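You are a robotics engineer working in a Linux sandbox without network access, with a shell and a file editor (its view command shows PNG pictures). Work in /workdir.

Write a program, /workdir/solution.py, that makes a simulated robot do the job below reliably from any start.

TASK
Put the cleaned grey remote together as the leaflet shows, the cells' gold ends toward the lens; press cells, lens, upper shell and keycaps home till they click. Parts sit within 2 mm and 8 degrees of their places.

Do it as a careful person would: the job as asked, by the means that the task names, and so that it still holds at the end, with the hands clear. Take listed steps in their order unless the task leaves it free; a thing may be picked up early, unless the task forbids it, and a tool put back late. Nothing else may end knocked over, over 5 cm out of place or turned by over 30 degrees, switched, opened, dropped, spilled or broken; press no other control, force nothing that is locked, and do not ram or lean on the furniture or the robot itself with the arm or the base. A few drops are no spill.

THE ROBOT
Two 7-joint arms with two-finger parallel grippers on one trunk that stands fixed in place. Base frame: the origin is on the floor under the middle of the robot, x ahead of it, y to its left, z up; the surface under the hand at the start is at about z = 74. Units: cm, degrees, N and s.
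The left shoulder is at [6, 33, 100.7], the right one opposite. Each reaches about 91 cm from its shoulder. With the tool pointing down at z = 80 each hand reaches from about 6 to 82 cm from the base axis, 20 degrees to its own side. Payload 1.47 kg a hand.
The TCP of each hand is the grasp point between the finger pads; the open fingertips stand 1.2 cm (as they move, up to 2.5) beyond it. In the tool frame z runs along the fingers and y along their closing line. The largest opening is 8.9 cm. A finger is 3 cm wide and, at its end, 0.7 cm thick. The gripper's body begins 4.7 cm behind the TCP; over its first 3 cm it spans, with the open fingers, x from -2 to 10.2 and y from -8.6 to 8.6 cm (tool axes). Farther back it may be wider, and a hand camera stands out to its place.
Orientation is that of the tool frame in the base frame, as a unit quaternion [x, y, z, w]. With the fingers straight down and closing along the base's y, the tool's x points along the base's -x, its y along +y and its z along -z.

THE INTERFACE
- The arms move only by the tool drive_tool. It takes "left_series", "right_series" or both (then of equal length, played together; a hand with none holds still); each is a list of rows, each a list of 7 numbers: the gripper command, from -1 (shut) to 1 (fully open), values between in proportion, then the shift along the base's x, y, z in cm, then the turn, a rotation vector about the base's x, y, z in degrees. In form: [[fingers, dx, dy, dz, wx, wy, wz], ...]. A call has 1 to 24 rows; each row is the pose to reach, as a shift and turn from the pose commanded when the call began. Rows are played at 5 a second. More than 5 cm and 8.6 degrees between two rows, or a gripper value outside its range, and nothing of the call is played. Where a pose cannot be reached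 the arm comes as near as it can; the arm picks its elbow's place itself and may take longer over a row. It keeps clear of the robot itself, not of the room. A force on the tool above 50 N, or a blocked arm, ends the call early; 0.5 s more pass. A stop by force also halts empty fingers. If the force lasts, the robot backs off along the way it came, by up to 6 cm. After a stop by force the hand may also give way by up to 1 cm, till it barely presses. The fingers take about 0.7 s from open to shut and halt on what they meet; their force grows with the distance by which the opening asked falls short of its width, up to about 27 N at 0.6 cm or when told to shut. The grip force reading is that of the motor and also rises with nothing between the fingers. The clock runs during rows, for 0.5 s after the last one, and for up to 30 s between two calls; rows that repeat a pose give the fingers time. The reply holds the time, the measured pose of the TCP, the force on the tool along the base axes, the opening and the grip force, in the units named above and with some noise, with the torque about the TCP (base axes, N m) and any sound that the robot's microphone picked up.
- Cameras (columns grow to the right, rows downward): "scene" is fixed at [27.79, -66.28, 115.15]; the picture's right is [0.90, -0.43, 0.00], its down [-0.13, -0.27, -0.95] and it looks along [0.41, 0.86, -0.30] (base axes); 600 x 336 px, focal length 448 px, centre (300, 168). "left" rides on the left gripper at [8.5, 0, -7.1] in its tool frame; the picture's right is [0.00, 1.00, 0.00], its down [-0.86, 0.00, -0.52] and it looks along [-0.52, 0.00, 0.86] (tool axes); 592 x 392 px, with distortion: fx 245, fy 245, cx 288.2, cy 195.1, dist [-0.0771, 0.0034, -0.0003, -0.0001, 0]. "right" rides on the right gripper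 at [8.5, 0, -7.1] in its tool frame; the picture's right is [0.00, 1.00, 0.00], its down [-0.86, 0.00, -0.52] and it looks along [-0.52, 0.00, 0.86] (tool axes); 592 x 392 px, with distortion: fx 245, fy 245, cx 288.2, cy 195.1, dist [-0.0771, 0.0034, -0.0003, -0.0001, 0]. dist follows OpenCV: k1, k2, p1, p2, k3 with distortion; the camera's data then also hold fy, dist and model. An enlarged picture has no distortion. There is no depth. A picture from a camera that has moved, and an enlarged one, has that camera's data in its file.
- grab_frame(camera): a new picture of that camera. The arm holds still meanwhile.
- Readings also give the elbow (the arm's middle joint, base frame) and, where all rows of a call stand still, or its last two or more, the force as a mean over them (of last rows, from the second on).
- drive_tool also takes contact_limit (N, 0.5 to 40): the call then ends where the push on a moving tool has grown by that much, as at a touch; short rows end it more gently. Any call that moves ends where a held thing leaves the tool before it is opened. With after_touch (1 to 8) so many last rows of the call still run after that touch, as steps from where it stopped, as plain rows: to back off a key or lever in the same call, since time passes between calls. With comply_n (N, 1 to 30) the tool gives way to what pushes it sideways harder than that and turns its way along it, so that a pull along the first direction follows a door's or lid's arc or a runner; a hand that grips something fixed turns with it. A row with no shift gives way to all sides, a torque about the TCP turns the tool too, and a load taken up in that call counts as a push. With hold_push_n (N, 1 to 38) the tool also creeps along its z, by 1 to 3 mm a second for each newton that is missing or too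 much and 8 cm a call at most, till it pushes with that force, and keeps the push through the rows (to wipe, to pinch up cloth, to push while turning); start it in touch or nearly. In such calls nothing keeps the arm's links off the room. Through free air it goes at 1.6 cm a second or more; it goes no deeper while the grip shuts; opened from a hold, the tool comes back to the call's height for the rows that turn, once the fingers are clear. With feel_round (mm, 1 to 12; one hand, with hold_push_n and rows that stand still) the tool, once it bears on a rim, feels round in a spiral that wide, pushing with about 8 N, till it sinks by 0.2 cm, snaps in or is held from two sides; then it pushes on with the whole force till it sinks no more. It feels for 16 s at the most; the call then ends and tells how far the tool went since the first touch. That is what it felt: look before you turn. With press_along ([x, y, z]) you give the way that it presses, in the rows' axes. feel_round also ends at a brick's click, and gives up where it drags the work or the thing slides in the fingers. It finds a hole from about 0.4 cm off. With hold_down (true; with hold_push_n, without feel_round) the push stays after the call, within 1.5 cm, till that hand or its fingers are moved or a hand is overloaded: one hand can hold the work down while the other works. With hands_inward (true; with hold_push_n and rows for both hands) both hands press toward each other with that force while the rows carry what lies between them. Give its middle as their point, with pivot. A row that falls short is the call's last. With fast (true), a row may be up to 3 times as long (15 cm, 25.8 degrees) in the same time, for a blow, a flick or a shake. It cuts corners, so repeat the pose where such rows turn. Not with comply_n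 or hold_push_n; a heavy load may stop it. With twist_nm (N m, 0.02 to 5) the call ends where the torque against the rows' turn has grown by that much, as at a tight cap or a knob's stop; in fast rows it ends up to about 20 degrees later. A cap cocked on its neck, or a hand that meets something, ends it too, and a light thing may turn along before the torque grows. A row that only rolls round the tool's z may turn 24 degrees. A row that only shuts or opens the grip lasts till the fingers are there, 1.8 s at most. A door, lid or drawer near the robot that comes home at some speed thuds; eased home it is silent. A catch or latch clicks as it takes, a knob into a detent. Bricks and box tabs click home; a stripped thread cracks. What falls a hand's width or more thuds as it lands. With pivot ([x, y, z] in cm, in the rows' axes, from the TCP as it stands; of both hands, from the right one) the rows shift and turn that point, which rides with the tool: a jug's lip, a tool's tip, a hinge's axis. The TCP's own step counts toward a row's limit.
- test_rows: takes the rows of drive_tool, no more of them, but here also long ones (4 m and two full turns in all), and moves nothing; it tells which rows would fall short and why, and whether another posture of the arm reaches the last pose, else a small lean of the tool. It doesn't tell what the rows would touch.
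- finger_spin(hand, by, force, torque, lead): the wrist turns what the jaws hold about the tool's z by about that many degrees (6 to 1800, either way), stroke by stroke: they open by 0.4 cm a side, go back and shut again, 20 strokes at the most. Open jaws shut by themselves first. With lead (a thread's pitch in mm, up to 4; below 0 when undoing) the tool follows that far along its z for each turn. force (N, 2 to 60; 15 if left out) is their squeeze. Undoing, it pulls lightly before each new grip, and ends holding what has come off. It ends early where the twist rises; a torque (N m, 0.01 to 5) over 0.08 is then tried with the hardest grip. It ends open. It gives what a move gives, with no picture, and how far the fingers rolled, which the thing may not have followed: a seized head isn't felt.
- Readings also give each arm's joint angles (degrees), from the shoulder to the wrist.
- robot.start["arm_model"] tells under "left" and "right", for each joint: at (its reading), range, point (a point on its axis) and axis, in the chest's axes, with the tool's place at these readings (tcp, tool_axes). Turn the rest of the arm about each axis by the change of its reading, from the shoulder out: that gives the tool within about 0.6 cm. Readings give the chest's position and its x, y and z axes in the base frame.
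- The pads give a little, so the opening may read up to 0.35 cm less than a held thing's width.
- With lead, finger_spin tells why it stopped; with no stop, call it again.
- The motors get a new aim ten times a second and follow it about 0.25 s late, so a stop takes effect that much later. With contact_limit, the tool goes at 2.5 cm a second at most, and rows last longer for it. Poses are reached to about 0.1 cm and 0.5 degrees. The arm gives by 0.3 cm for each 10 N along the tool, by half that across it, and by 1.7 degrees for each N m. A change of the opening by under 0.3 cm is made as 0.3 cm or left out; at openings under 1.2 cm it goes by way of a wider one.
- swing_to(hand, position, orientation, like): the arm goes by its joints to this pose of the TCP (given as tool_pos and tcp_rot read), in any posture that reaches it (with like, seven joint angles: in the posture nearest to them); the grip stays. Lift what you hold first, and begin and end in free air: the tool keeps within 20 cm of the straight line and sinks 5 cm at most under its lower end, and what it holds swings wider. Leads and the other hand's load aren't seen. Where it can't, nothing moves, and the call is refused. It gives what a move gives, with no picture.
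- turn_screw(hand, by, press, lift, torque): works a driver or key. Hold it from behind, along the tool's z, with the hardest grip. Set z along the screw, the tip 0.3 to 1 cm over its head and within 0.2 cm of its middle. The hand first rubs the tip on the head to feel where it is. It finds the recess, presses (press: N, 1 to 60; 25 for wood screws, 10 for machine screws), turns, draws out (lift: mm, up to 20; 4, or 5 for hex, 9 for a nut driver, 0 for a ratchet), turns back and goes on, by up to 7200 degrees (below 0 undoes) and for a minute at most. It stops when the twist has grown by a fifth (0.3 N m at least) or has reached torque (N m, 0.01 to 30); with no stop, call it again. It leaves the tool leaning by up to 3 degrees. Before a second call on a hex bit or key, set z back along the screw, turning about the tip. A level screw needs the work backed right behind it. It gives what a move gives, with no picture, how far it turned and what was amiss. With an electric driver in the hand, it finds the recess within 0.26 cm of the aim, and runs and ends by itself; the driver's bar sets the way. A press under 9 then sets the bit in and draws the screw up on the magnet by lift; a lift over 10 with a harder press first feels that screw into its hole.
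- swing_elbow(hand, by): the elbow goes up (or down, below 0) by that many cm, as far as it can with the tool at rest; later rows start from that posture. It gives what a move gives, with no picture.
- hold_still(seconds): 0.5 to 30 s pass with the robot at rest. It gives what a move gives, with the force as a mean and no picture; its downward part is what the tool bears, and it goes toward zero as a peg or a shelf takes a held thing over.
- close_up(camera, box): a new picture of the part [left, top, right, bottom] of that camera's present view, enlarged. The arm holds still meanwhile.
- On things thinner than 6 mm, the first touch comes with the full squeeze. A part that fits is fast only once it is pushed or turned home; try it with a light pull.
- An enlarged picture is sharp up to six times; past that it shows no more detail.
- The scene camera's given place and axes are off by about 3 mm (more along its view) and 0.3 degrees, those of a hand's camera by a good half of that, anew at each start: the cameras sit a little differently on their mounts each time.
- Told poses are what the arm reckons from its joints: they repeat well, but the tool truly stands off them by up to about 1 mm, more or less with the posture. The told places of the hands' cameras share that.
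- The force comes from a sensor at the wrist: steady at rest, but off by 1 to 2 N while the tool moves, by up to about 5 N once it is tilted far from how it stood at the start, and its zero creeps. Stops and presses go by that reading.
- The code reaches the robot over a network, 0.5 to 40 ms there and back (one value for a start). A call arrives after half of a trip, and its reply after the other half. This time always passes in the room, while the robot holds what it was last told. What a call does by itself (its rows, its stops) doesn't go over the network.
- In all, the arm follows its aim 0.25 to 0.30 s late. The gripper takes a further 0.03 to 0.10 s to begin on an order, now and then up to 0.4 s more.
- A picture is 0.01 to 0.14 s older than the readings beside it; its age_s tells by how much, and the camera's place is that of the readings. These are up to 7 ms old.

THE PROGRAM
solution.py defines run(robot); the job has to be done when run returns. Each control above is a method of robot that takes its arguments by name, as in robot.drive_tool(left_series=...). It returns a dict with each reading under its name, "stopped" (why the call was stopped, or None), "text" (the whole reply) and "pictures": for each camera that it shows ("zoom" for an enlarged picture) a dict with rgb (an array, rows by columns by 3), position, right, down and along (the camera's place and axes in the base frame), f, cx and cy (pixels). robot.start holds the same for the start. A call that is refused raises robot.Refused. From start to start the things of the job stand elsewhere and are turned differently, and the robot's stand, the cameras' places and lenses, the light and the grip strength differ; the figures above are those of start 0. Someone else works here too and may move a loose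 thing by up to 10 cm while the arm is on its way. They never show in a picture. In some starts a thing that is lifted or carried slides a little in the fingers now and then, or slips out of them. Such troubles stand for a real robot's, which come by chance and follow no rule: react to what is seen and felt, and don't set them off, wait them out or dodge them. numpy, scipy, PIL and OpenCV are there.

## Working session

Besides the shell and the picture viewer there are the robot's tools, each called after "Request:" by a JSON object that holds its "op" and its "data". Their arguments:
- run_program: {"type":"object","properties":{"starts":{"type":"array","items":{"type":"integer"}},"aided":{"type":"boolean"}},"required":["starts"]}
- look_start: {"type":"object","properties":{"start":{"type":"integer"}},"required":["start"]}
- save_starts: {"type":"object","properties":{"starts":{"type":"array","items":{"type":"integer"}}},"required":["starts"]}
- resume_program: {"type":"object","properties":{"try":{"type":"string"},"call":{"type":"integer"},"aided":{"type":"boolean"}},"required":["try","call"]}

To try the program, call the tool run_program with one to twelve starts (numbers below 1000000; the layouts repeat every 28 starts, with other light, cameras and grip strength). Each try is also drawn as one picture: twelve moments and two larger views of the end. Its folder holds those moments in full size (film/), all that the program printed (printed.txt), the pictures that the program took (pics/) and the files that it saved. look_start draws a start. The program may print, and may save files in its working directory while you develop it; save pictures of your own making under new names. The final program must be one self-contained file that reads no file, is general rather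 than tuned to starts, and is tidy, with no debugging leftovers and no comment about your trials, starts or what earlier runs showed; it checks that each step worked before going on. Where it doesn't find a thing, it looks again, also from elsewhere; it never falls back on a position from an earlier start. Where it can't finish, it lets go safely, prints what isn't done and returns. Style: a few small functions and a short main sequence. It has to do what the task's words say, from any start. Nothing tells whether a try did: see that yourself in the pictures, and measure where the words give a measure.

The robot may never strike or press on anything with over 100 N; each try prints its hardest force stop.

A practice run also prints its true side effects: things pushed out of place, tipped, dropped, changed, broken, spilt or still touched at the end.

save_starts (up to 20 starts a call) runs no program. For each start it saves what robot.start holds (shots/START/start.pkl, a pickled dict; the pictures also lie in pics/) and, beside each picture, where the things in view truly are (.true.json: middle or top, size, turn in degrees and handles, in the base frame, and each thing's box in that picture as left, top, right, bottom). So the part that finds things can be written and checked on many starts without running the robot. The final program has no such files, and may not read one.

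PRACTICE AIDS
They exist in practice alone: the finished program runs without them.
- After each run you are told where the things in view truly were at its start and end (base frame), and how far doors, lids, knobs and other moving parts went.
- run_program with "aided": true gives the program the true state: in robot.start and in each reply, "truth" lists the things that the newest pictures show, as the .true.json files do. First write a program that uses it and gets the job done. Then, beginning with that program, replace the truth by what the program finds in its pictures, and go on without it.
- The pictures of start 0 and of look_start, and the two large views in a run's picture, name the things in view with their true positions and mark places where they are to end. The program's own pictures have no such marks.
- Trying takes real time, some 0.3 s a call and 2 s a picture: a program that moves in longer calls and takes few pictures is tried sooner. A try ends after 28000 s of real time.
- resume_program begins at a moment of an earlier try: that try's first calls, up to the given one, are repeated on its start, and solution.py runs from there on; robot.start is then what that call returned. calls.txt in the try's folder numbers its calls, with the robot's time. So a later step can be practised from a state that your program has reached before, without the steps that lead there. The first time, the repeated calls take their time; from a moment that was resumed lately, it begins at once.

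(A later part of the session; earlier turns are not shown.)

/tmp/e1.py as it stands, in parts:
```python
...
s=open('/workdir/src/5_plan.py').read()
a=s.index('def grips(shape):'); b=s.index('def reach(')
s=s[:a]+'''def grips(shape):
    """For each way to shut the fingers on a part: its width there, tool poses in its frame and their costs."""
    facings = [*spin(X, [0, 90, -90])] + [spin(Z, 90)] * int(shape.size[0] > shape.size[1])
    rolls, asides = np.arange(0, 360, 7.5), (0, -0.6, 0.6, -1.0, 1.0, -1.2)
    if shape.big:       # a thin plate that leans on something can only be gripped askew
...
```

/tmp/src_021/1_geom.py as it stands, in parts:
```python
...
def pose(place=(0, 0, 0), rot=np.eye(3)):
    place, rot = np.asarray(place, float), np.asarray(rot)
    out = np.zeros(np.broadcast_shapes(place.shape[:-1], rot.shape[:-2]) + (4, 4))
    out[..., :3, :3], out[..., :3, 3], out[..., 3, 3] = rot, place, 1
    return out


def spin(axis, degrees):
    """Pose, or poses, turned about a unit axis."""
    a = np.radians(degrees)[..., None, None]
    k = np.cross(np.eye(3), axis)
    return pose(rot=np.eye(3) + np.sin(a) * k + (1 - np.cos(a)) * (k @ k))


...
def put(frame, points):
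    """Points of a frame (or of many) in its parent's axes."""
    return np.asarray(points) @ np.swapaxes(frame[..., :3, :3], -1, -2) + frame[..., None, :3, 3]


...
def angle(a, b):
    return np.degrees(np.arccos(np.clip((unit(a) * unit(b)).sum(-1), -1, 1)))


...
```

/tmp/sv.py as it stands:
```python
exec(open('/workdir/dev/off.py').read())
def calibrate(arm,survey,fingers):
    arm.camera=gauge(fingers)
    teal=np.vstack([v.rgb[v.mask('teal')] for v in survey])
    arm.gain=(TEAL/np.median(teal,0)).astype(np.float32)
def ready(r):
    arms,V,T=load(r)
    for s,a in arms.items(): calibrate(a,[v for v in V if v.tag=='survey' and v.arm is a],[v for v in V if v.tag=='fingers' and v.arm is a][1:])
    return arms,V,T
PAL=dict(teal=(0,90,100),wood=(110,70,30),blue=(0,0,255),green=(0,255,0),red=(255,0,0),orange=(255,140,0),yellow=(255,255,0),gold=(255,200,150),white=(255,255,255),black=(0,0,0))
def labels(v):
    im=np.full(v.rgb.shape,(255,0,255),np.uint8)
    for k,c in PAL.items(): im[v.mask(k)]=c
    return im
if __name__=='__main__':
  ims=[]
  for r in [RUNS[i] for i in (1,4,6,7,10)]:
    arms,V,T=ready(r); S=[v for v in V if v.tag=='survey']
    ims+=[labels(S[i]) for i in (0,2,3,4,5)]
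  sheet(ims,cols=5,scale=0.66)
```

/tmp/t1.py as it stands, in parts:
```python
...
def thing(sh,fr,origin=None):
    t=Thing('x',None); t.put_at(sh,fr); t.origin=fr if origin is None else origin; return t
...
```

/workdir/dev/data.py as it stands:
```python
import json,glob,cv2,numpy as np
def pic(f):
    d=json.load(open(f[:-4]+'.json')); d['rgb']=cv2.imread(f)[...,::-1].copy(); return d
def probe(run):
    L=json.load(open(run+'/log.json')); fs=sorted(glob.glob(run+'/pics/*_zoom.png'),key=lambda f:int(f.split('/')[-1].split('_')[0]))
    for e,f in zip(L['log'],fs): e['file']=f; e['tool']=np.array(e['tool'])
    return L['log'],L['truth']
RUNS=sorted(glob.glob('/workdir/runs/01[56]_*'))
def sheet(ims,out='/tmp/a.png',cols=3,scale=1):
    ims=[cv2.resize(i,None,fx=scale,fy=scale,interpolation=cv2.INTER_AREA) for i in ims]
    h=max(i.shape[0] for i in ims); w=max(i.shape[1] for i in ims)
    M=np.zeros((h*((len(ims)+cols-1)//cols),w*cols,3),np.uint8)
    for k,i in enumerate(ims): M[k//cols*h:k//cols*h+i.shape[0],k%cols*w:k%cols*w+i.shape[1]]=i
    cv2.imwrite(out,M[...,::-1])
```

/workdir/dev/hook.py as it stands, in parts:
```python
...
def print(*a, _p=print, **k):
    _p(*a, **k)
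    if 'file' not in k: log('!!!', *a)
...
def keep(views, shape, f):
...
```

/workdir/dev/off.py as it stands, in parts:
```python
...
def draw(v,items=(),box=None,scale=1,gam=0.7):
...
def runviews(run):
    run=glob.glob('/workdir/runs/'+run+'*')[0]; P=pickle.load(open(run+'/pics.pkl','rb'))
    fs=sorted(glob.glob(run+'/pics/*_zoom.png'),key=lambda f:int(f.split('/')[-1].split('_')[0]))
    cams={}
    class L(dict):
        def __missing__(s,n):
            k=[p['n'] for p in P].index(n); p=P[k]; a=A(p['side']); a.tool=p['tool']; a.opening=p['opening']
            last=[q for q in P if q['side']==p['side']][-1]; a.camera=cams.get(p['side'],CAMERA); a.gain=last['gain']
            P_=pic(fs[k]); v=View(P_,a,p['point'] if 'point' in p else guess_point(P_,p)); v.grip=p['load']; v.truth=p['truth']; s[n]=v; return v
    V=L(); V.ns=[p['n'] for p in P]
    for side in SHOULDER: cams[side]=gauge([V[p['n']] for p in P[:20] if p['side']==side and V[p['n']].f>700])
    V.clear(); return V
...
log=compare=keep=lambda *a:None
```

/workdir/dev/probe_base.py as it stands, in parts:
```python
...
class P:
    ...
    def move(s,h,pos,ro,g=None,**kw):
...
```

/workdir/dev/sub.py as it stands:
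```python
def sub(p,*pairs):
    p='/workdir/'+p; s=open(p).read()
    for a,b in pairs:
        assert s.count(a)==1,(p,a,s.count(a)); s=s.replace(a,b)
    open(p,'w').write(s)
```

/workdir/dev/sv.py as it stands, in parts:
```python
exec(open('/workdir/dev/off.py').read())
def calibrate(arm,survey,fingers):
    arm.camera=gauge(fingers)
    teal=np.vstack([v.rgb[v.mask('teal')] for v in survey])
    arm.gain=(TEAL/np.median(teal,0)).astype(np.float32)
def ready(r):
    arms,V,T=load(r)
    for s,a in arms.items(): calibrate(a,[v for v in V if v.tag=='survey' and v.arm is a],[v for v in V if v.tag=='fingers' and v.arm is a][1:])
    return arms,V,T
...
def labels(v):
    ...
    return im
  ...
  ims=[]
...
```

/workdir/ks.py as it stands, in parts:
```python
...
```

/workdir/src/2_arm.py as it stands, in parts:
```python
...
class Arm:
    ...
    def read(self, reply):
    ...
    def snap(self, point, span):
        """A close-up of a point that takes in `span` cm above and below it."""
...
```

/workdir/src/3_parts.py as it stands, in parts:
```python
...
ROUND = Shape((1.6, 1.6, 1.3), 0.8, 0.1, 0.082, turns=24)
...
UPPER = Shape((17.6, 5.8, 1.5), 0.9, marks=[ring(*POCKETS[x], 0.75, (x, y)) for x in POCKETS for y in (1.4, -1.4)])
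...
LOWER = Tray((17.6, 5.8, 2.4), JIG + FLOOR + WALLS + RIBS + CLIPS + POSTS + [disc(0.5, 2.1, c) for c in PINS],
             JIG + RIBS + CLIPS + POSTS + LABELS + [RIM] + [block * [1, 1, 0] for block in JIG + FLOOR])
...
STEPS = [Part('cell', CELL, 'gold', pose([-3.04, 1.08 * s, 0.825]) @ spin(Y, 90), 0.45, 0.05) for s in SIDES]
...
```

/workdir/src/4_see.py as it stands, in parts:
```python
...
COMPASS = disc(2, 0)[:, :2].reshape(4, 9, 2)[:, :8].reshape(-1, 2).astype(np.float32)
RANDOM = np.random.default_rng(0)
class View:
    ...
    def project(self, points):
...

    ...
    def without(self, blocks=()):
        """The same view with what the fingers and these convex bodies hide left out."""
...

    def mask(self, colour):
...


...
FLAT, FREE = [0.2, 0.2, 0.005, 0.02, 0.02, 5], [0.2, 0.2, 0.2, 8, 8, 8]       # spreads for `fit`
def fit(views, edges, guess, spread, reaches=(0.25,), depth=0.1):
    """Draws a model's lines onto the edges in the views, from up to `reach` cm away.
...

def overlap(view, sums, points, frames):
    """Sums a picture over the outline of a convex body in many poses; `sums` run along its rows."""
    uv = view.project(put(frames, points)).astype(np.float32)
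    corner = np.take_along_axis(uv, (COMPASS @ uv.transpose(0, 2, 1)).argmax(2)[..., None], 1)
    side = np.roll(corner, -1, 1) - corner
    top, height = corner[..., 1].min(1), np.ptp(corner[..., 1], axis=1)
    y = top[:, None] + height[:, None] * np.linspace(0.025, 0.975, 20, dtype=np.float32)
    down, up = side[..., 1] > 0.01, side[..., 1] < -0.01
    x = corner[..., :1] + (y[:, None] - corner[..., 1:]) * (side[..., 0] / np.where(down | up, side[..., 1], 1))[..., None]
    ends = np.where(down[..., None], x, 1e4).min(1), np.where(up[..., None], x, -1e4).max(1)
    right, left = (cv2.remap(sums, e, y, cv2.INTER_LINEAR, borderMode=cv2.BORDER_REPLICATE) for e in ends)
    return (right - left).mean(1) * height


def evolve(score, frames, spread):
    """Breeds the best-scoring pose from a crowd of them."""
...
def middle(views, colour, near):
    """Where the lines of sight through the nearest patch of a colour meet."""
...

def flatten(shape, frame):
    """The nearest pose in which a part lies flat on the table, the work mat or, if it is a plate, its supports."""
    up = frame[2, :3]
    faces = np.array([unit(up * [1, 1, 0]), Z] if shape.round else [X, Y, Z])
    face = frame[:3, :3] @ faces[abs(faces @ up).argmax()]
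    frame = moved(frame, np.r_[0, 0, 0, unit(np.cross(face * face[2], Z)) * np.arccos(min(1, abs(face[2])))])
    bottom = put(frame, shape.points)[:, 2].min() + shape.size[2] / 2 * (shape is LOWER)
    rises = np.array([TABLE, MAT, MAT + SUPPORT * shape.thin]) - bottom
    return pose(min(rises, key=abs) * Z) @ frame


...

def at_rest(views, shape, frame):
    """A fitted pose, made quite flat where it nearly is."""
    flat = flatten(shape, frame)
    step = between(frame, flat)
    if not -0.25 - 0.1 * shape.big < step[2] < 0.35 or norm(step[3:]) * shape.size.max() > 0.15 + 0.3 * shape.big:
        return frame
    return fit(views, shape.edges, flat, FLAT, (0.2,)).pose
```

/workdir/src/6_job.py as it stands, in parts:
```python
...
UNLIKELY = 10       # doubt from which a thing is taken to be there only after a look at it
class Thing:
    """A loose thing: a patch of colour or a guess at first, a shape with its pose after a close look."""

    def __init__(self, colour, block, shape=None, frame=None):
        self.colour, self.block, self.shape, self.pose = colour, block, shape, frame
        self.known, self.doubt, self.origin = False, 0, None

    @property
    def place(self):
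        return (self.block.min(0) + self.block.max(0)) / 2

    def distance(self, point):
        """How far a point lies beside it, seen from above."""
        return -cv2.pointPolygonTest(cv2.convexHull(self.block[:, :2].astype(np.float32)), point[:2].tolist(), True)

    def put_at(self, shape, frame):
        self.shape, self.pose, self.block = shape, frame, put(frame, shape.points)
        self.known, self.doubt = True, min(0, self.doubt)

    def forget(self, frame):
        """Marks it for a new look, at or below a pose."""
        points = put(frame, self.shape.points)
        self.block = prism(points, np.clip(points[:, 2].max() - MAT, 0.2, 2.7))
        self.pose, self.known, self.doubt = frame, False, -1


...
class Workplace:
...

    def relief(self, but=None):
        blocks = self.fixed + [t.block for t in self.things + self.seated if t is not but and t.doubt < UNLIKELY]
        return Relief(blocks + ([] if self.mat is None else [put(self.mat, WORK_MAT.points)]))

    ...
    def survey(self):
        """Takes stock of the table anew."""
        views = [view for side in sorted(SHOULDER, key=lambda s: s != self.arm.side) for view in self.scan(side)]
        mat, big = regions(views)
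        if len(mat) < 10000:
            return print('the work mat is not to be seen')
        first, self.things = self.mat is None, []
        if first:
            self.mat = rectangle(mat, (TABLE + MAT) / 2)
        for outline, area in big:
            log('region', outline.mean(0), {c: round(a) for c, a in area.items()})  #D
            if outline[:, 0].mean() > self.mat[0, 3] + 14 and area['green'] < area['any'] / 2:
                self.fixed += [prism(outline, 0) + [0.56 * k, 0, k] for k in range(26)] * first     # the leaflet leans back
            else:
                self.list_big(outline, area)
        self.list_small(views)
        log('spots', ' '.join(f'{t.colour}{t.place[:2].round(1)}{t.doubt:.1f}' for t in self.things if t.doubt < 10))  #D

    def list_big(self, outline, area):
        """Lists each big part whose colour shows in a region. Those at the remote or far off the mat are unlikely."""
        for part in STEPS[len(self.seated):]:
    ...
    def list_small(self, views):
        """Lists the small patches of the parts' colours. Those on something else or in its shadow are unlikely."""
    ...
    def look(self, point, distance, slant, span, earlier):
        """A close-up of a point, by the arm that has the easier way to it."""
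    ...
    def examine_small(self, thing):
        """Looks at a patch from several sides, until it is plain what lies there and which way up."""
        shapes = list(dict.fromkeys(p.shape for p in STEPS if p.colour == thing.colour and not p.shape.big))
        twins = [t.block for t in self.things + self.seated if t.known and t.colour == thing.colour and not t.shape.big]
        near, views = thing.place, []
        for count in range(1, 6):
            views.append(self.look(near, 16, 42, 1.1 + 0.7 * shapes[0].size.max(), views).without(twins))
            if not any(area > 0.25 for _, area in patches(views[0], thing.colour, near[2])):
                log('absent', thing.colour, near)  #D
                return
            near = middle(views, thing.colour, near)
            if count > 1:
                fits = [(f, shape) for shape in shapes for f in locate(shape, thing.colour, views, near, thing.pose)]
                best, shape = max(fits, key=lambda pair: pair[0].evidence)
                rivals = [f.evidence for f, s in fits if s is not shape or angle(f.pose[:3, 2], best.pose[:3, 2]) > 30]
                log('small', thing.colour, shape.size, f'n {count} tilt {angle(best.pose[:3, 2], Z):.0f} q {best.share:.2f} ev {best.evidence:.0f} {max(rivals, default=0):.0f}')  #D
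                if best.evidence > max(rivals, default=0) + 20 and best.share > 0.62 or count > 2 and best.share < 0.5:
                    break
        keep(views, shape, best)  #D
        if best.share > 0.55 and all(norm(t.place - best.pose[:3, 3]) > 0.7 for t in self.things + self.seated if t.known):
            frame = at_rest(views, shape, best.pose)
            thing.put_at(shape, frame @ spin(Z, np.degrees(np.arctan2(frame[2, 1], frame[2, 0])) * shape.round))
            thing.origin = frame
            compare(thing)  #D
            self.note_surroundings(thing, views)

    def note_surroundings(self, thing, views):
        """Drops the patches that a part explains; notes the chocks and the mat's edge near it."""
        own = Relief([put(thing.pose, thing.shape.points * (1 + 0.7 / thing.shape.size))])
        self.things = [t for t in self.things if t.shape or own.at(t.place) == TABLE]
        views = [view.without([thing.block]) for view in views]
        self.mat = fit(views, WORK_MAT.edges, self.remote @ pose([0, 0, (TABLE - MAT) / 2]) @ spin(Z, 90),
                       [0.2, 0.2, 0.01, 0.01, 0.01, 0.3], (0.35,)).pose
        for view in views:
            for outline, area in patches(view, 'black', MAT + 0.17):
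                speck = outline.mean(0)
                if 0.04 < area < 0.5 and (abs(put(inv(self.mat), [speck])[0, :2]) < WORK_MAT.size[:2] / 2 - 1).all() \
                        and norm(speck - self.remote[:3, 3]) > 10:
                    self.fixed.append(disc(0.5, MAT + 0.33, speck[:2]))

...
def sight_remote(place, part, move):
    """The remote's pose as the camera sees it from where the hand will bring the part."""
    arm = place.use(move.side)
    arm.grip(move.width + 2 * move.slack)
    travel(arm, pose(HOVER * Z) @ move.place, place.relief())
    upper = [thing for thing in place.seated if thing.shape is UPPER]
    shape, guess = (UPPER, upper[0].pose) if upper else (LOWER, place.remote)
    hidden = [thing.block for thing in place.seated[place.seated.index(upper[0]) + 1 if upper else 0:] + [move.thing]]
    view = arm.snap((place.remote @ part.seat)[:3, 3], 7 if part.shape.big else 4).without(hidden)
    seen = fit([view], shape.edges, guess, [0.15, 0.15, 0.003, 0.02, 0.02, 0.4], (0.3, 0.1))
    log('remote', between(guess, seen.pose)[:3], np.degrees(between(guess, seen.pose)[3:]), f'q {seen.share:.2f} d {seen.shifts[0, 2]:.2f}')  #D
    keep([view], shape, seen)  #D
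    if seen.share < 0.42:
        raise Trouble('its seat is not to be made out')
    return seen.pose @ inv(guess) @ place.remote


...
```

```bash
cd /workdir && awk '/INJECT white/{on=1} on' runs/027_start154/dev.log | grep -v region | sed 's/  */ /g' | cut -c1-260 | head -70; grep -E "pressed|short" runs/027_start160/dev.log | head -8
```

```text
[784 1016s] !!! INJECT white keycap 0.93 [-3.99 -1.84 6.34] yaw 164
[786 1019s] !!! white keycap: it slipped out of the fingers
[793 1025s] small white [1.6 1.6 1.3] n 2 tilt 0 q 0.00 ev 6 0
[796 1030s] small white [1.6 1.6 1.3] n 3 tilt 8 q 0.17 ev -74 -76
[806 1045s] small white [1.6 1.6 1.3] n 2 tilt 0 q 0.91 ev 307 233
[806 1045s] truth round white keycap [67.9, -19.6, 75.5] err [ 0.01 -0.09 0.05] tilt 0 0
[806 1045s] PLAN white keycap right cost -0.0 w 1.6 direct True [0.6 0. 2.42] tilts 0 0
[810 1051s] remote [-0. 0.06 -0. ] [-0. -0. 0.06] q 0.85 d -0.01
[813 1054s] relook [-0.02 -0.01 0. ] q 0.88
[819 1062s] descend [-0.07 0.07 -0.01] [0.5 0.9 0.5] None
[820 1063s] closed 1.59 [0.6 0.9 0.4]
[824 1067s] in hand [0.08 0.02 0.02] q 0.82 [0.08 0.02 0.02] pitch -0.3 q 0.82
[829 1075s] descend [ 0.01 -0.02 0.04] [0.1 0.4 0.3] stopped in row 17 (right hand): the force on the tool changed by as much as was asked; the commanded pose now lies on the row's line, as far along as the tool got
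[829 1075s] short 0.04 rest 0
[837 1088s] descend [0.04 0. 0.01] [0.8 0. 0.5] stopped in row 19 (right hand): the force on the tool changed by as much as was asked; the commanded pose now lies on the row's line, as far along as the tool got
[842 1092s] heard snap
[842 1092s] pressed True [-0.02 -0.05 -0.14] [-0.4 -1.2 14. ] 1.25
[843 1093s] HOME white keycap
[849 1100s] small white [1.6 1.6 1.3] n 2 tilt 0 q 0.92 ev 300 225
[849 1100s] truth round white keycap [59.5, -16.0, 75.5] err [ 0.01 -0.09 0.05] tilt 0 0
[849 1100s] PLAN white keycap right cost -0.2 w 1.6 direct True [-0. 0. 2.42] tilts 0 0
[853 1107s] remote [ 0.01 0.04 -0. ] [ 0. -0. 0.03] q 0.80 d -0.02
[856 1110s] relook [ 0.04 -0. 0. ] q 0.90
[861 1117s] descend [ 0.02 -0.03 -0.02] [0.3 0.1 0.1] None
[862 1118s] closed 1.59 [0.3 0.2 0.6]
[866 1123s] in hand [ 0.01 -0.02 -0. ] q 0.80 [ 0.01 -0.02 -0. ] pitch -0.3 q 0.80
[872 1132s] descend [0. 0.04 0.04] [0.6 0.3 0.2] stopped in row 19 (right hand): the force on the tool changed by as much as was asked; the commanded pose now lies on the row's line, as far along as the tool got
[872 1132s] short 0.04 rest 0
[882 1146s] descend [ 0.05 -0.03 0. ] [0.3 0.6 0.8] stopped in row 19 (right hand): the force on the tool changed by as much as was asked; the commanded pose now lies on the row's line, as far along as the tool got
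[891 1153s] heard snap
[891 1153s] pressed True [ 0.08 -0.05 -0.19] [-4.3 -4.2 27.4] 2.25
[892 1155s] HOME white keycap
[932 1191s] spots black[57.6 31.1]0.5 black[66.4 31. ]0.6 black[ 82.9 -16.9]3.2
[940 1201s] small white [1.6 1.6 1.3] n 2 tilt 180 q 0.18 ev -32 -33
[945 1208s] small white [1.6 1.6 1.3] n 3 tilt 141 q 0.28 ev -27 -40
[955 1222s] small white [1.6 1.6 1.3] n 2 tilt 65 q 0.24 ev 7 1
[958 1227s] small white [1.6 1.6 1.3] n 3 tilt 84 q 0.26 ev -33 -35
[996 1264s] spots black[66.4 31. ]0.5 black[57.7 31.1]0.6
[1004 1274s] small white [1.6 1.6 1.3] n 2 tilt 134 q 0.28 ev -22 -23
[1009 1282s] small white [1.6 1.6 1.3] n 3 tilt 16 q 0.21 ev -47 -49
[1014 1288s] absent white [57.49 22.47 75.62]
[1054 1324s] spots black[57.6 31.1]0.6 black[66.4 31. ]0.6 white[78.5 23.7]1.7
[1060 1331s] small white [1.6 1.6 1.3] n 2 tilt 6 q 0.22 ev 51 49
[1063 1336s] small white [1.6 1.6 1.3] n 3 tilt 92 q 0.25 ev 41 39
[1071 1346s] small white [1.6 1.6 1.3] n 2 tilt 113 q 0.26 ev 7 4
[1076 1353s] small white [1.6 1.6 1.3] n 3 tilt 87 q 0.27 ev -9 -10
[1086 1369s] small white [1.6 1.6 1.3] n 2 tilt 100 q 0.16 ev -56 -57
[1089 1372s] small white [1.6 1.6 1.3] n 3 tilt 90 q 0.19 ev -107 -116
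[1089 1372s] !!! a part is nowhere to be seen; not done: white keycap
[1096 1387s] !!! seated 15 calls 1096 robot s 1387 real s 1642
[85 95s] short 0.04 rest 0
[99 111s] pressed True [-0.03 -0.   -0.52] [1.  1.  7.5] 1.25
[127 152s] short 0.05 rest 0.01
[139 168s] pressed True [-0.02 -0.03 -0.35] [1.  0.  4.4] 0.75
[175 215s] short 0.74 rest 0.48
[183 224s] short 0.61 rest 0.5
[195 240s] pressed True [-0.08  0.04 -0.05] [-2.   0.8 12.3] 1.0
[251 312s] short 0.24 rest 0.16
```

```bash
cd /workdir && python3 ks.py 027_start154 3 0.8 796 9999; sed -n '/INJECT white/,$p' runs/027_start154/dev.log | head -3; awk '/HOME cell/{n++} n<2' runs/027_start160/dev.log | cut -c1-160 | tail -28
```

```text
[784 1016s] !!! INJECT white keycap 0.93 [-3.99 -1.84  6.34] yaw 164
[786 1019s] !!! white keycap: it slipped out of the fingers
[793 1025s] small white [1.6 1.6 1.3] n 2 tilt 0 q 0.00 ev 6 0
[56 51s]    at [62.03 10.03 74.9 ] tilt 0
[62 57s] small gold [1.04 1.04 4.35] n 2 tilt 90 q 0.77 ev 268 -25
[62 57s]    truth black and gold cell [50.9, -20.0, 75.4] err [ 0.08 -0.04  0.02] tilt 0 90
[62 57s] PLAN cell right cost 3.9 w 1.044 direct True [-0.    0.    2.11] tilts 0 0
[66 65s] remote [-0.08 -0.07  0.  ] [-0.    0.    0.02] q 0.83 d 0.05
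[69 71s] relook [ 0.03  0.02 -0.  ] q 0.74
[74 78s] descend [-0.05  0.    0.03] [-0.2  0.4  0.3] None
[75 79s] closed 1.01 [-0.2  0.4  0.3]
[79 86s] in hand [ 0.02 -0.01  0.  ] q 0.88 [ 0.03 -0.01 -0.01] pitch 0.4 q 0.88
[85 95s] descend [-0.03  0.06  0.04] [0.1 0.2 0.6] stopped in row 18 (right hand): the force on the tool changed by as much as was asked; the commanded pose now
[85 95s] short 0.04 rest 0
[94 107s] descend [ 0.    0.05 -0.02] [0.  0.4 0.5] stopped in row 19 (right hand): the force on the tool changed by as much as was asked; the commanded pose no
[99 111s]    heard snap
[99 111s] pressed True [-0.03 -0.   -0.52] [1.  1.  7.5] 1.25
[100 112s] HOME cell
[106 119s] small gold [1.04 1.04 4.35] n 2 tilt 90 q 0.84 ev 306 -86
[106 119s]    truth black and gold cell [72.1, -12.3, 75.4] err [ 0.02 -0.09  0.02] tilt 0 90
[106 119s] PLAN cell right cost 3.8 w 1.044 direct True [0.   0.   2.11] tilts 0 0
[110 125s] remote [-0.02 -0.09  0.  ] [-0.    0.    0.04] q 0.74 d 0.03
[113 129s] relook [-0.02  0.06 -0.  ] q 0.85
[116 135s] descend [ 0.03 -0.04 -0.08] [0.1 0.3 0.1] None
[117 136s] closed 1.01 [-0.3  0.1  0.2]
[121 142s] in hand [-0.03  0.   -0.  ] q 0.85 [-0.03  0.   -0.  ] pitch 0.6 q 0.85
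[127 152s] descend [ 0.06 -0.    0.05] [-0.3  0.2  0.6] stopped in row 19 (right hand): the force on the tool changed by as much as was asked; the commanded pos
[127 152s] short 0.05 rest 0.01
[136 165s] descend [ 0.03 -0.   -0.09] [-0.2  0.5  0.5] stopped in row 20 (right hand): the force on the tool changed by as much as was asked; the commanded pos
[139 168s]    heard snap
[139 168s] pressed True [-0.02 -0.03 -0.35] [1.  0.  4.4] 0.75
```

View /tmp/a.png

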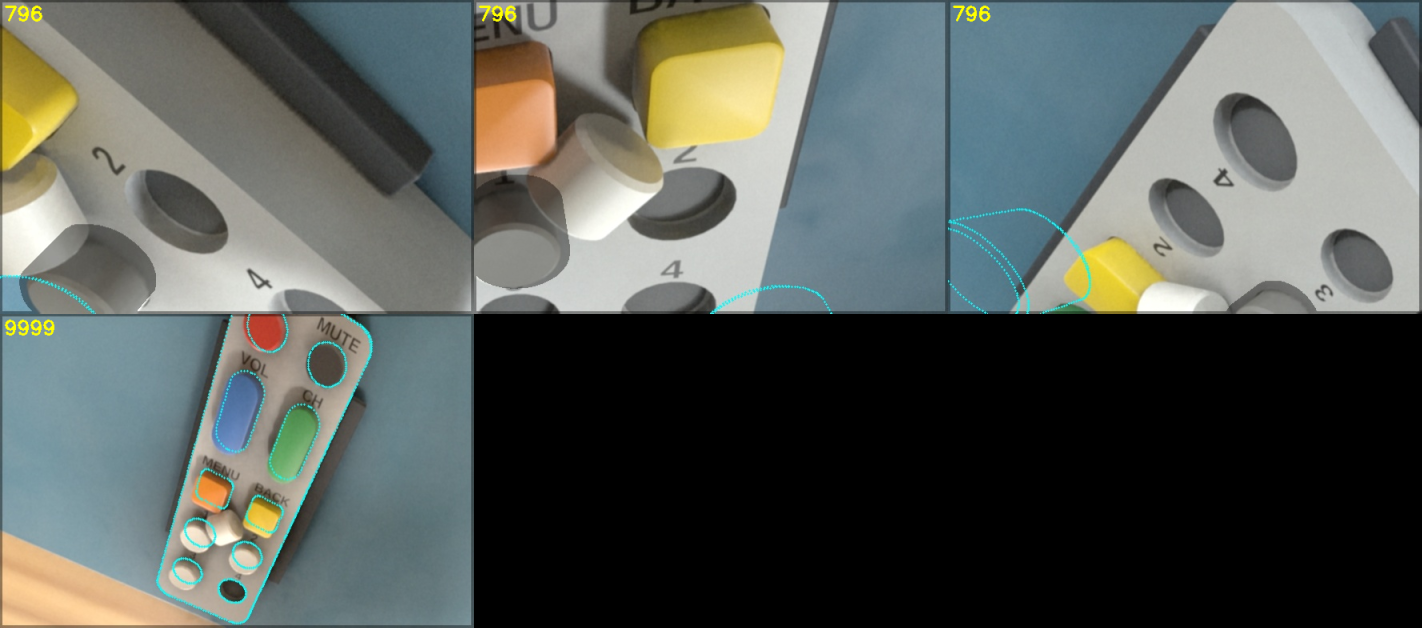

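```bash
cd /workdir && cat dev/sets.py | head -20; cat > /tmp/w1.py <<'EOF'
exec(open('/workdir/dev/off.py').read())
import re
rows=[]
for run in sys.argv[1:]:
    d=glob.glob('/workdir/runs/'+run+'*')[0]; V=runviews(run)
    ns=[int(l[1:l.index(' ')]) for l in open(d+'/dev.log') if '] remote' in l][-1:]
    ns.append(V.ns[-1])
    if run=='027_start154': ns=[790,793,796,V.ns[-1]]; print([n for n in V.ns if 780<n<800]); ns=[n for n in V.ns if 786<n<797]+[V.ns[-1]]
    for n in ns:
        v=V[n]; rgb=cv2.GaussianBlur(v.rgb,(0,0),0.8)*v.arm.gain+1e-3; br=rgb.sum(2); m=v.mask('white')
        r,g,b=rgb.transpose(2,0,1)/br
        mb=np.median(br[m]); mc=np.median((g-b)[m])
        A=draw(v); B=cv2.applyColorMap(np.uint8(np.clip((np.log(br/mb)/0.4*0.5+0.5),0,1)*255),cv2.COLORMAP_JET)[...,::-1]*m[...,None]
        C=cv2.applyColorMap(np.uint8(np.clip(((g-b-mc)/0.04*0.5+0.5),0,1)*255),cv2.COLORMAP_JET)[...,::-1]*m[...,None]
        print(run,n,round(mb,2),round(mc,3))
        rows.append(np.hstack([cv2.resize(np.uint8(x),(400,265)) for x in (A,B,C)]))
cv2.imwrite('/tmp/a.png',np.vstack(rows)[...,::-1])
EOF
OMP_NUM_THREADS=1 python3 /tmp/w1.py 027_start154
```

```text
exec(open('/workdir/dev/sv.py').read().split("if __name__")[0])
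import re
def examined(run,pat):
    """(tag, truth, views) of each examine_small in a run whose truth name has pat"""
    d=glob.glob('/workdir/runs/'+run+'*')[0]; V=runviews(run); ns=[]; 
    for l in open(d+'/dev.log'):
        m=re.match(r'\[(\d+) .*small .* n (\d)',l)
        if m: last=(int(m[1]),int(m[2]))
        m=re.match(r'\[(\d+) \S+\s+truth (.*?) (\[.*?\]) err.* tilt (\S+) ',l)
        if m and pat in m[2] and 'last' in dir() and last[0]==int(m[1]):
            k=V.ns.index(last[0]); vs=[V[n].without() for n in V.ns[k-last[1]+1:k+1]]
            yield f'{run[9:]}:{last[0]}',dict(name=m[2],centre=np.array(eval(m[3])),tilt=float(m[4])),vs
def probed(pat):
  for r in RUNS:
    arms,V,T=ready(r); C=[v for v in V if v.tag not in('survey','fingers')]
    for a,b in zip(C[::2],C[1::2]):
        if pat not in a.tag or a.tag.split()[-1] in('lower','shell','board','mat'): continue
        t=[t for t in T if t['name']==a.tag and np.allclose(t['centre'],a.point)][0]
        yield 'p'+r.split('start')[-1],dict(name=t['name'],centre=np.array(t['centre']),tilt=t['tilt']),[v.without() for v in (a,b)]
def kind(n):
[790, 793, 796]
027_start154 790 1.14 0.058Traceback (most recent call last):
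  File "/tmp/w1.py", line 10, in <module>
    v=V[n]; rgb=cv2.GaussianBlur(v.rgb,(0,0),0.8)*v.arm.gain+1e-3; br=rgb.sum(2); m=v.mask('white')
      ~^^^
  File "<string>", line 33, in __missing__
TypeError: 'numpy.ndarray' object is not callable
```

View /tmp/a.png

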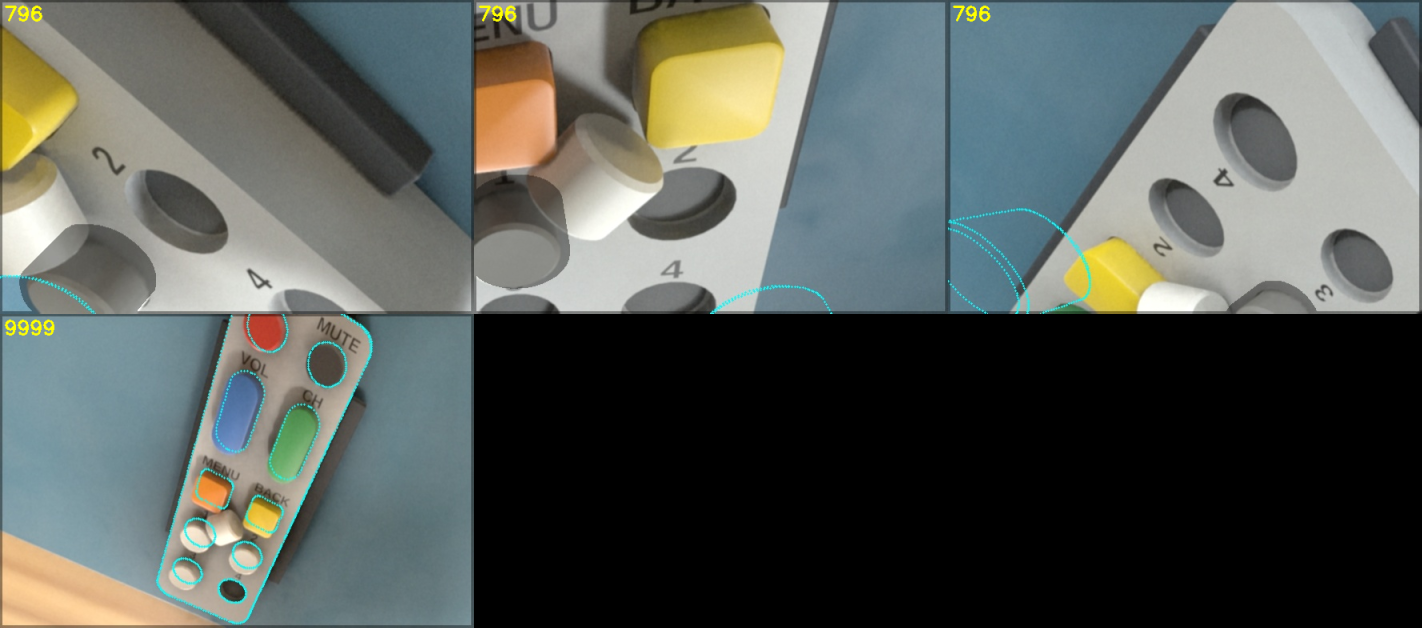

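```bash
cd /workdir && sed -i 's/A=draw(v); B=/A1=draw(v); B=/; s/for x in (A,B,C)/for x in (A1,B,C)/' /tmp/w1.py && OMP_NUM_THREADS=1 python3 /tmp/w1.py 027_start154
```

```text
[790, 793, 796]
027_start154 790 1.14 0.058
027_start154 793 2.58 0.046
027_start154 796 2.24 0.048
027_start154 1092 1.48 0.051
```

View /tmp/a.png

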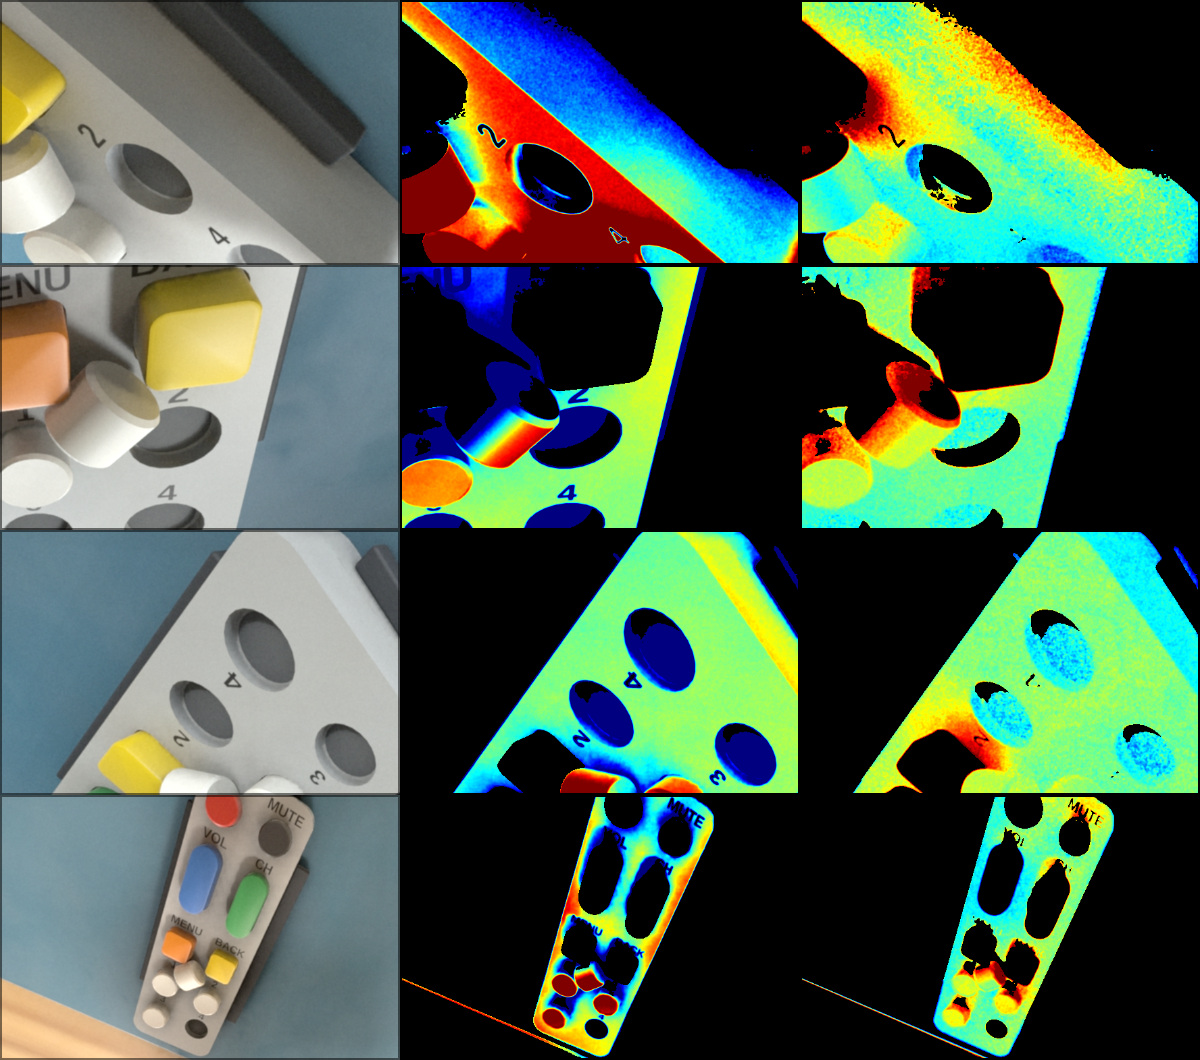

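```bash
cd /workdir && cat > /tmp/e.py <<'EOF'
exec(open('dev/sub.py').read())
sub('src/4_see.py',
('''def overlap(view, sums, points, frames):
    """Sums a picture over the outline of a convex body in many poses; `sums` run along its rows."""
    uv = view.project(put(frames, points)).astype(np.float32)
    corner = np.take_along_axis(uv, (COMPASS @ uv.transpose(0, 2, 1)).argmax(2)[..., None], 1)
    side = np.roll(corner, -1, 1) - corner
''','''def outlines(view, points, frames):
    """Corners and sides, in pixels, of the outline of a convex body in many poses."""
    uv = view.project(put(frames, points)).astype(np.float32)
    corner = np.take_along_axis(uv, (COMPASS @ uv.transpose(0, 2, 1)).argmax(2)[..., None], 1)
    return corner, np.roll(corner, -1, 1) - corner


def overlap(view, sums, points, frames):
    """Sums a picture over the outline of a convex body in many poses; `sums` run along its rows."""
    corner, side = outlines(view, points, frames)
'''),
('''def flatten(shape, frame):
''','''def edge_score(shape, views):
    """A function that tells how much of a part's outline runs along edges in the views. Directions are
    squared as complex numbers, so that it is the same which side of an edge is the brighter."""
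    def length(view, field, frames):
        corner, side = outlines(view, shape.points, frames)
        along = sum(cv2.remap(field, corner + t * side, None, cv2.INTER_LINEAR) for t in (0.17, 0.5, 0.83)) @ [1, 1j]
        side = side @ [1, 1j]
        return (along * side.conj() ** 2 / (abs(side) + 1e-6)).real.sum(1) / view.scale

    fields = []
    for view in views:
        down, right = np.gradient(view.rgb.mean(2))
        square = (down - 1j * right) ** 2
        square *= view.clear / (abs(square) + (0.5 * view.grain) ** 2)
        fields.append(cv2.GaussianBlur(np.dstack([square.real, square.imag]).astype(np.float32), (0, 0), 1))
    return lambda frames: sum(length(view, field, frames) for view, field in zip(views, fields))


def flatten(shape, frame):
'''),
('''def at_rest(views, shape, frame):
''','''def locate_on_shell(shape, views, shell):
    """The likeliest pose of a part on the upper shell, told by its edges alone."""
    score, fits = edge_score(shape, views), []
    for x, attitude in product(range(-7, 8, 2), spin(X, [0, 90])):
        places = RANDOM.uniform([x - 1.3, -2.9, 1], [x + 1.3, 2.9, 2], (2000, 3))
        frames = shell @ pose(places) @ spin(Z, RANDOM.uniform(0, 360, 2000)) @ attitude
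        fits.append(fit(views, shape.edges, evolve(score, frames, np.repeat([0.2, 0.3], 3)), FREE, (0.2,)))
    keep(views, shape, max(fits, key=lambda result: result.evidence))  #D
    log('on shell', [(round(f.evidence), round(f.share, 2)) for f in sorted(fits, key=lambda f: -f.evidence)[:5]])  #D
    return max(fits, key=lambda result: result.evidence).pose


def at_rest(views, shape, frame):
'''))
sub('src/6_job.py',
('''    def relief(self, but=None):
''','''    @property
    def upper(self):
        """The upper shell, once it is on."""
        return next((thing for thing in self.seated if thing.shape is UPPER), None)

    def relief(self, but=None):
'''),
('''        self.list_small(views)
''','''        self.list_small(views)
        if self.upper:
            self.things.append(Thing('white', self.upper.block))
            self.things[-1].doubt = UNLIKELY
'''),
('''        near, views = thing.place, []
        for count in range(1, 6):
''','''        near, views = thing.place, []
        blends = thing.colour == 'white' and self.upper and self.upper.distance(near) < 0
        if blends:
            thing.pose = self.search_shell()
            near = thing.pose[:3, 3]
        for count in range(1, 6):
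'''),
('''            near = middle(views, thing.colour, near)
''','''            near = near if blends else middle(views, thing.colour, near)
'''),
('''    def note_surroundings(self, thing, views):
''','''    def search_shell(self):
        """Looks over the upper shell for a white keycap, whose colour does not show on it."""
        views, caps = [], [thing.block for thing in self.seated[self.seated.index(self.upper) + 1:]]
        for _ in range(3):
            views.append(self.look(self.upper.place, 22, 28, 8.5, views).without(caps))
        return locate_on_shell(ROUND, views, self.upper.pose)

    def note_surroundings(self, thing, views):
'''),
('''    upper = [thing for thing in place.seated if thing.shape is UPPER]
    shape, guess = (UPPER, upper[0].pose) if upper else (LOWER, place.remote)
    hidden = [thing.block for thing in place.seated[place.seated.index(upper[0]) + 1 if upper else 0:] + [move.thing]]
    view = arm.snap((place.remote @ part.seat)[:3, 3], 7 if part.shape.big else 4).without(hidden)
''','''    shape, guess = (UPPER, place.upper.pose) if place.upper else (LOWER, place.remote)
    view = arm.snap((place.remote @ part.seat)[:3, 3], 7 if part.shape.big else 4).without(place.fitted + [move.thing.block])
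'''),
('''        views, caps = [], [thing.block for thing in self.seated[self.seated.index(self.upper) + 1:]]
        for _ in range(3):
            views.append(self.look(self.upper.place, 22, 28, 8.5, views).without(caps))
''','''        views = []
        for _ in range(3):
            views.append(self.look(self.upper.place, 22, 28, 8.5, views).without(self.fitted))
'''),
('''    def relief(self, but=None):
''','''    @property
    def fitted(self):
        """The bodies of the parts that are home and show on the shell that is uppermost."""
        return [thing.block for thing in self.seated[self.seated.index(self.upper) + 1 if self.upper else 0:]]

    def relief(self, but=None):
'''))
EOF
python3 /tmp/e.py; cat > dev/white.py <<'EOF'

P_BIG, P_SMALL = 0, 0
_ins2 = insert
_travel2 = travel
def insert(place, part, remote):
    global P_SMALL
    P_SMALL = 1.0 * (part.colour == 'white')
    return _ins2(place, part, remote)
class _U:
    def __init__(s, r): s.r = r
    def __getattr__(s, k): return getattr(s.r, k)
    def uniform(s, a, b): return s.r.uniform(0.65, 1)
_R = _U(_R)
EOF
cat dev/inject.py dev/white.py > /tmp/inj.py; ./build.sh /tmp/inj.py
cat > /tmp/w2.py <<'EOF'
exec(open('/workdir/dev/off.py').read())
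log=print
V=runviews('027_start154'); remote=pose([62.03,5.0,74.9]); shell=remote@STEPS[5].seat
caps=[put(remote@p.seat,p.shape.points) for p in STEPS[6:15]]
vs=[V[V.ns[-1]].without(caps)]
t=time.time(); f=locate_on_shell(ROUND,vs,shell); print(time.time()-t,f[:3,3],angle(f[:3,2],Z))
vs=[V[n].without(caps[:7]) for n in (790,793,796)]
t=time.time(); g=locate_on_shell(ROUND,vs,shell); print(time.time()-t,g[:3,3],angle(g[:3,2],Z))
cv2.imwrite('/tmp/a.png',np.hstack([draw(V[V.ns[-1]].without(caps),[(ROUND.edges,f)]),draw(vs[1],[(ROUND.edges,g)])])[...,::-1])
EOF
OMP_NUM_THREADS=1 python3 /tmp/w2.py
```

```text
1545 solution.py
on shell [(18, np.float64(0.63)), (17, np.float64(0.55)), (14, np.float64(0.59)), (14, np.float64(0.59)), (12, np.float64(0.58))]
0.6498138904571533 [61.895  6.715 78.041] 47.823335300945644
on shell [(112, np.float64(0.85)), (64, np.float64(0.69)), (8, np.float64(0.54)), (6, np.float64(0.52)), (0, np.float64(0.0))]
1.7860889434814453 [59.858  5.074 78.355] 89.92300097716384
```

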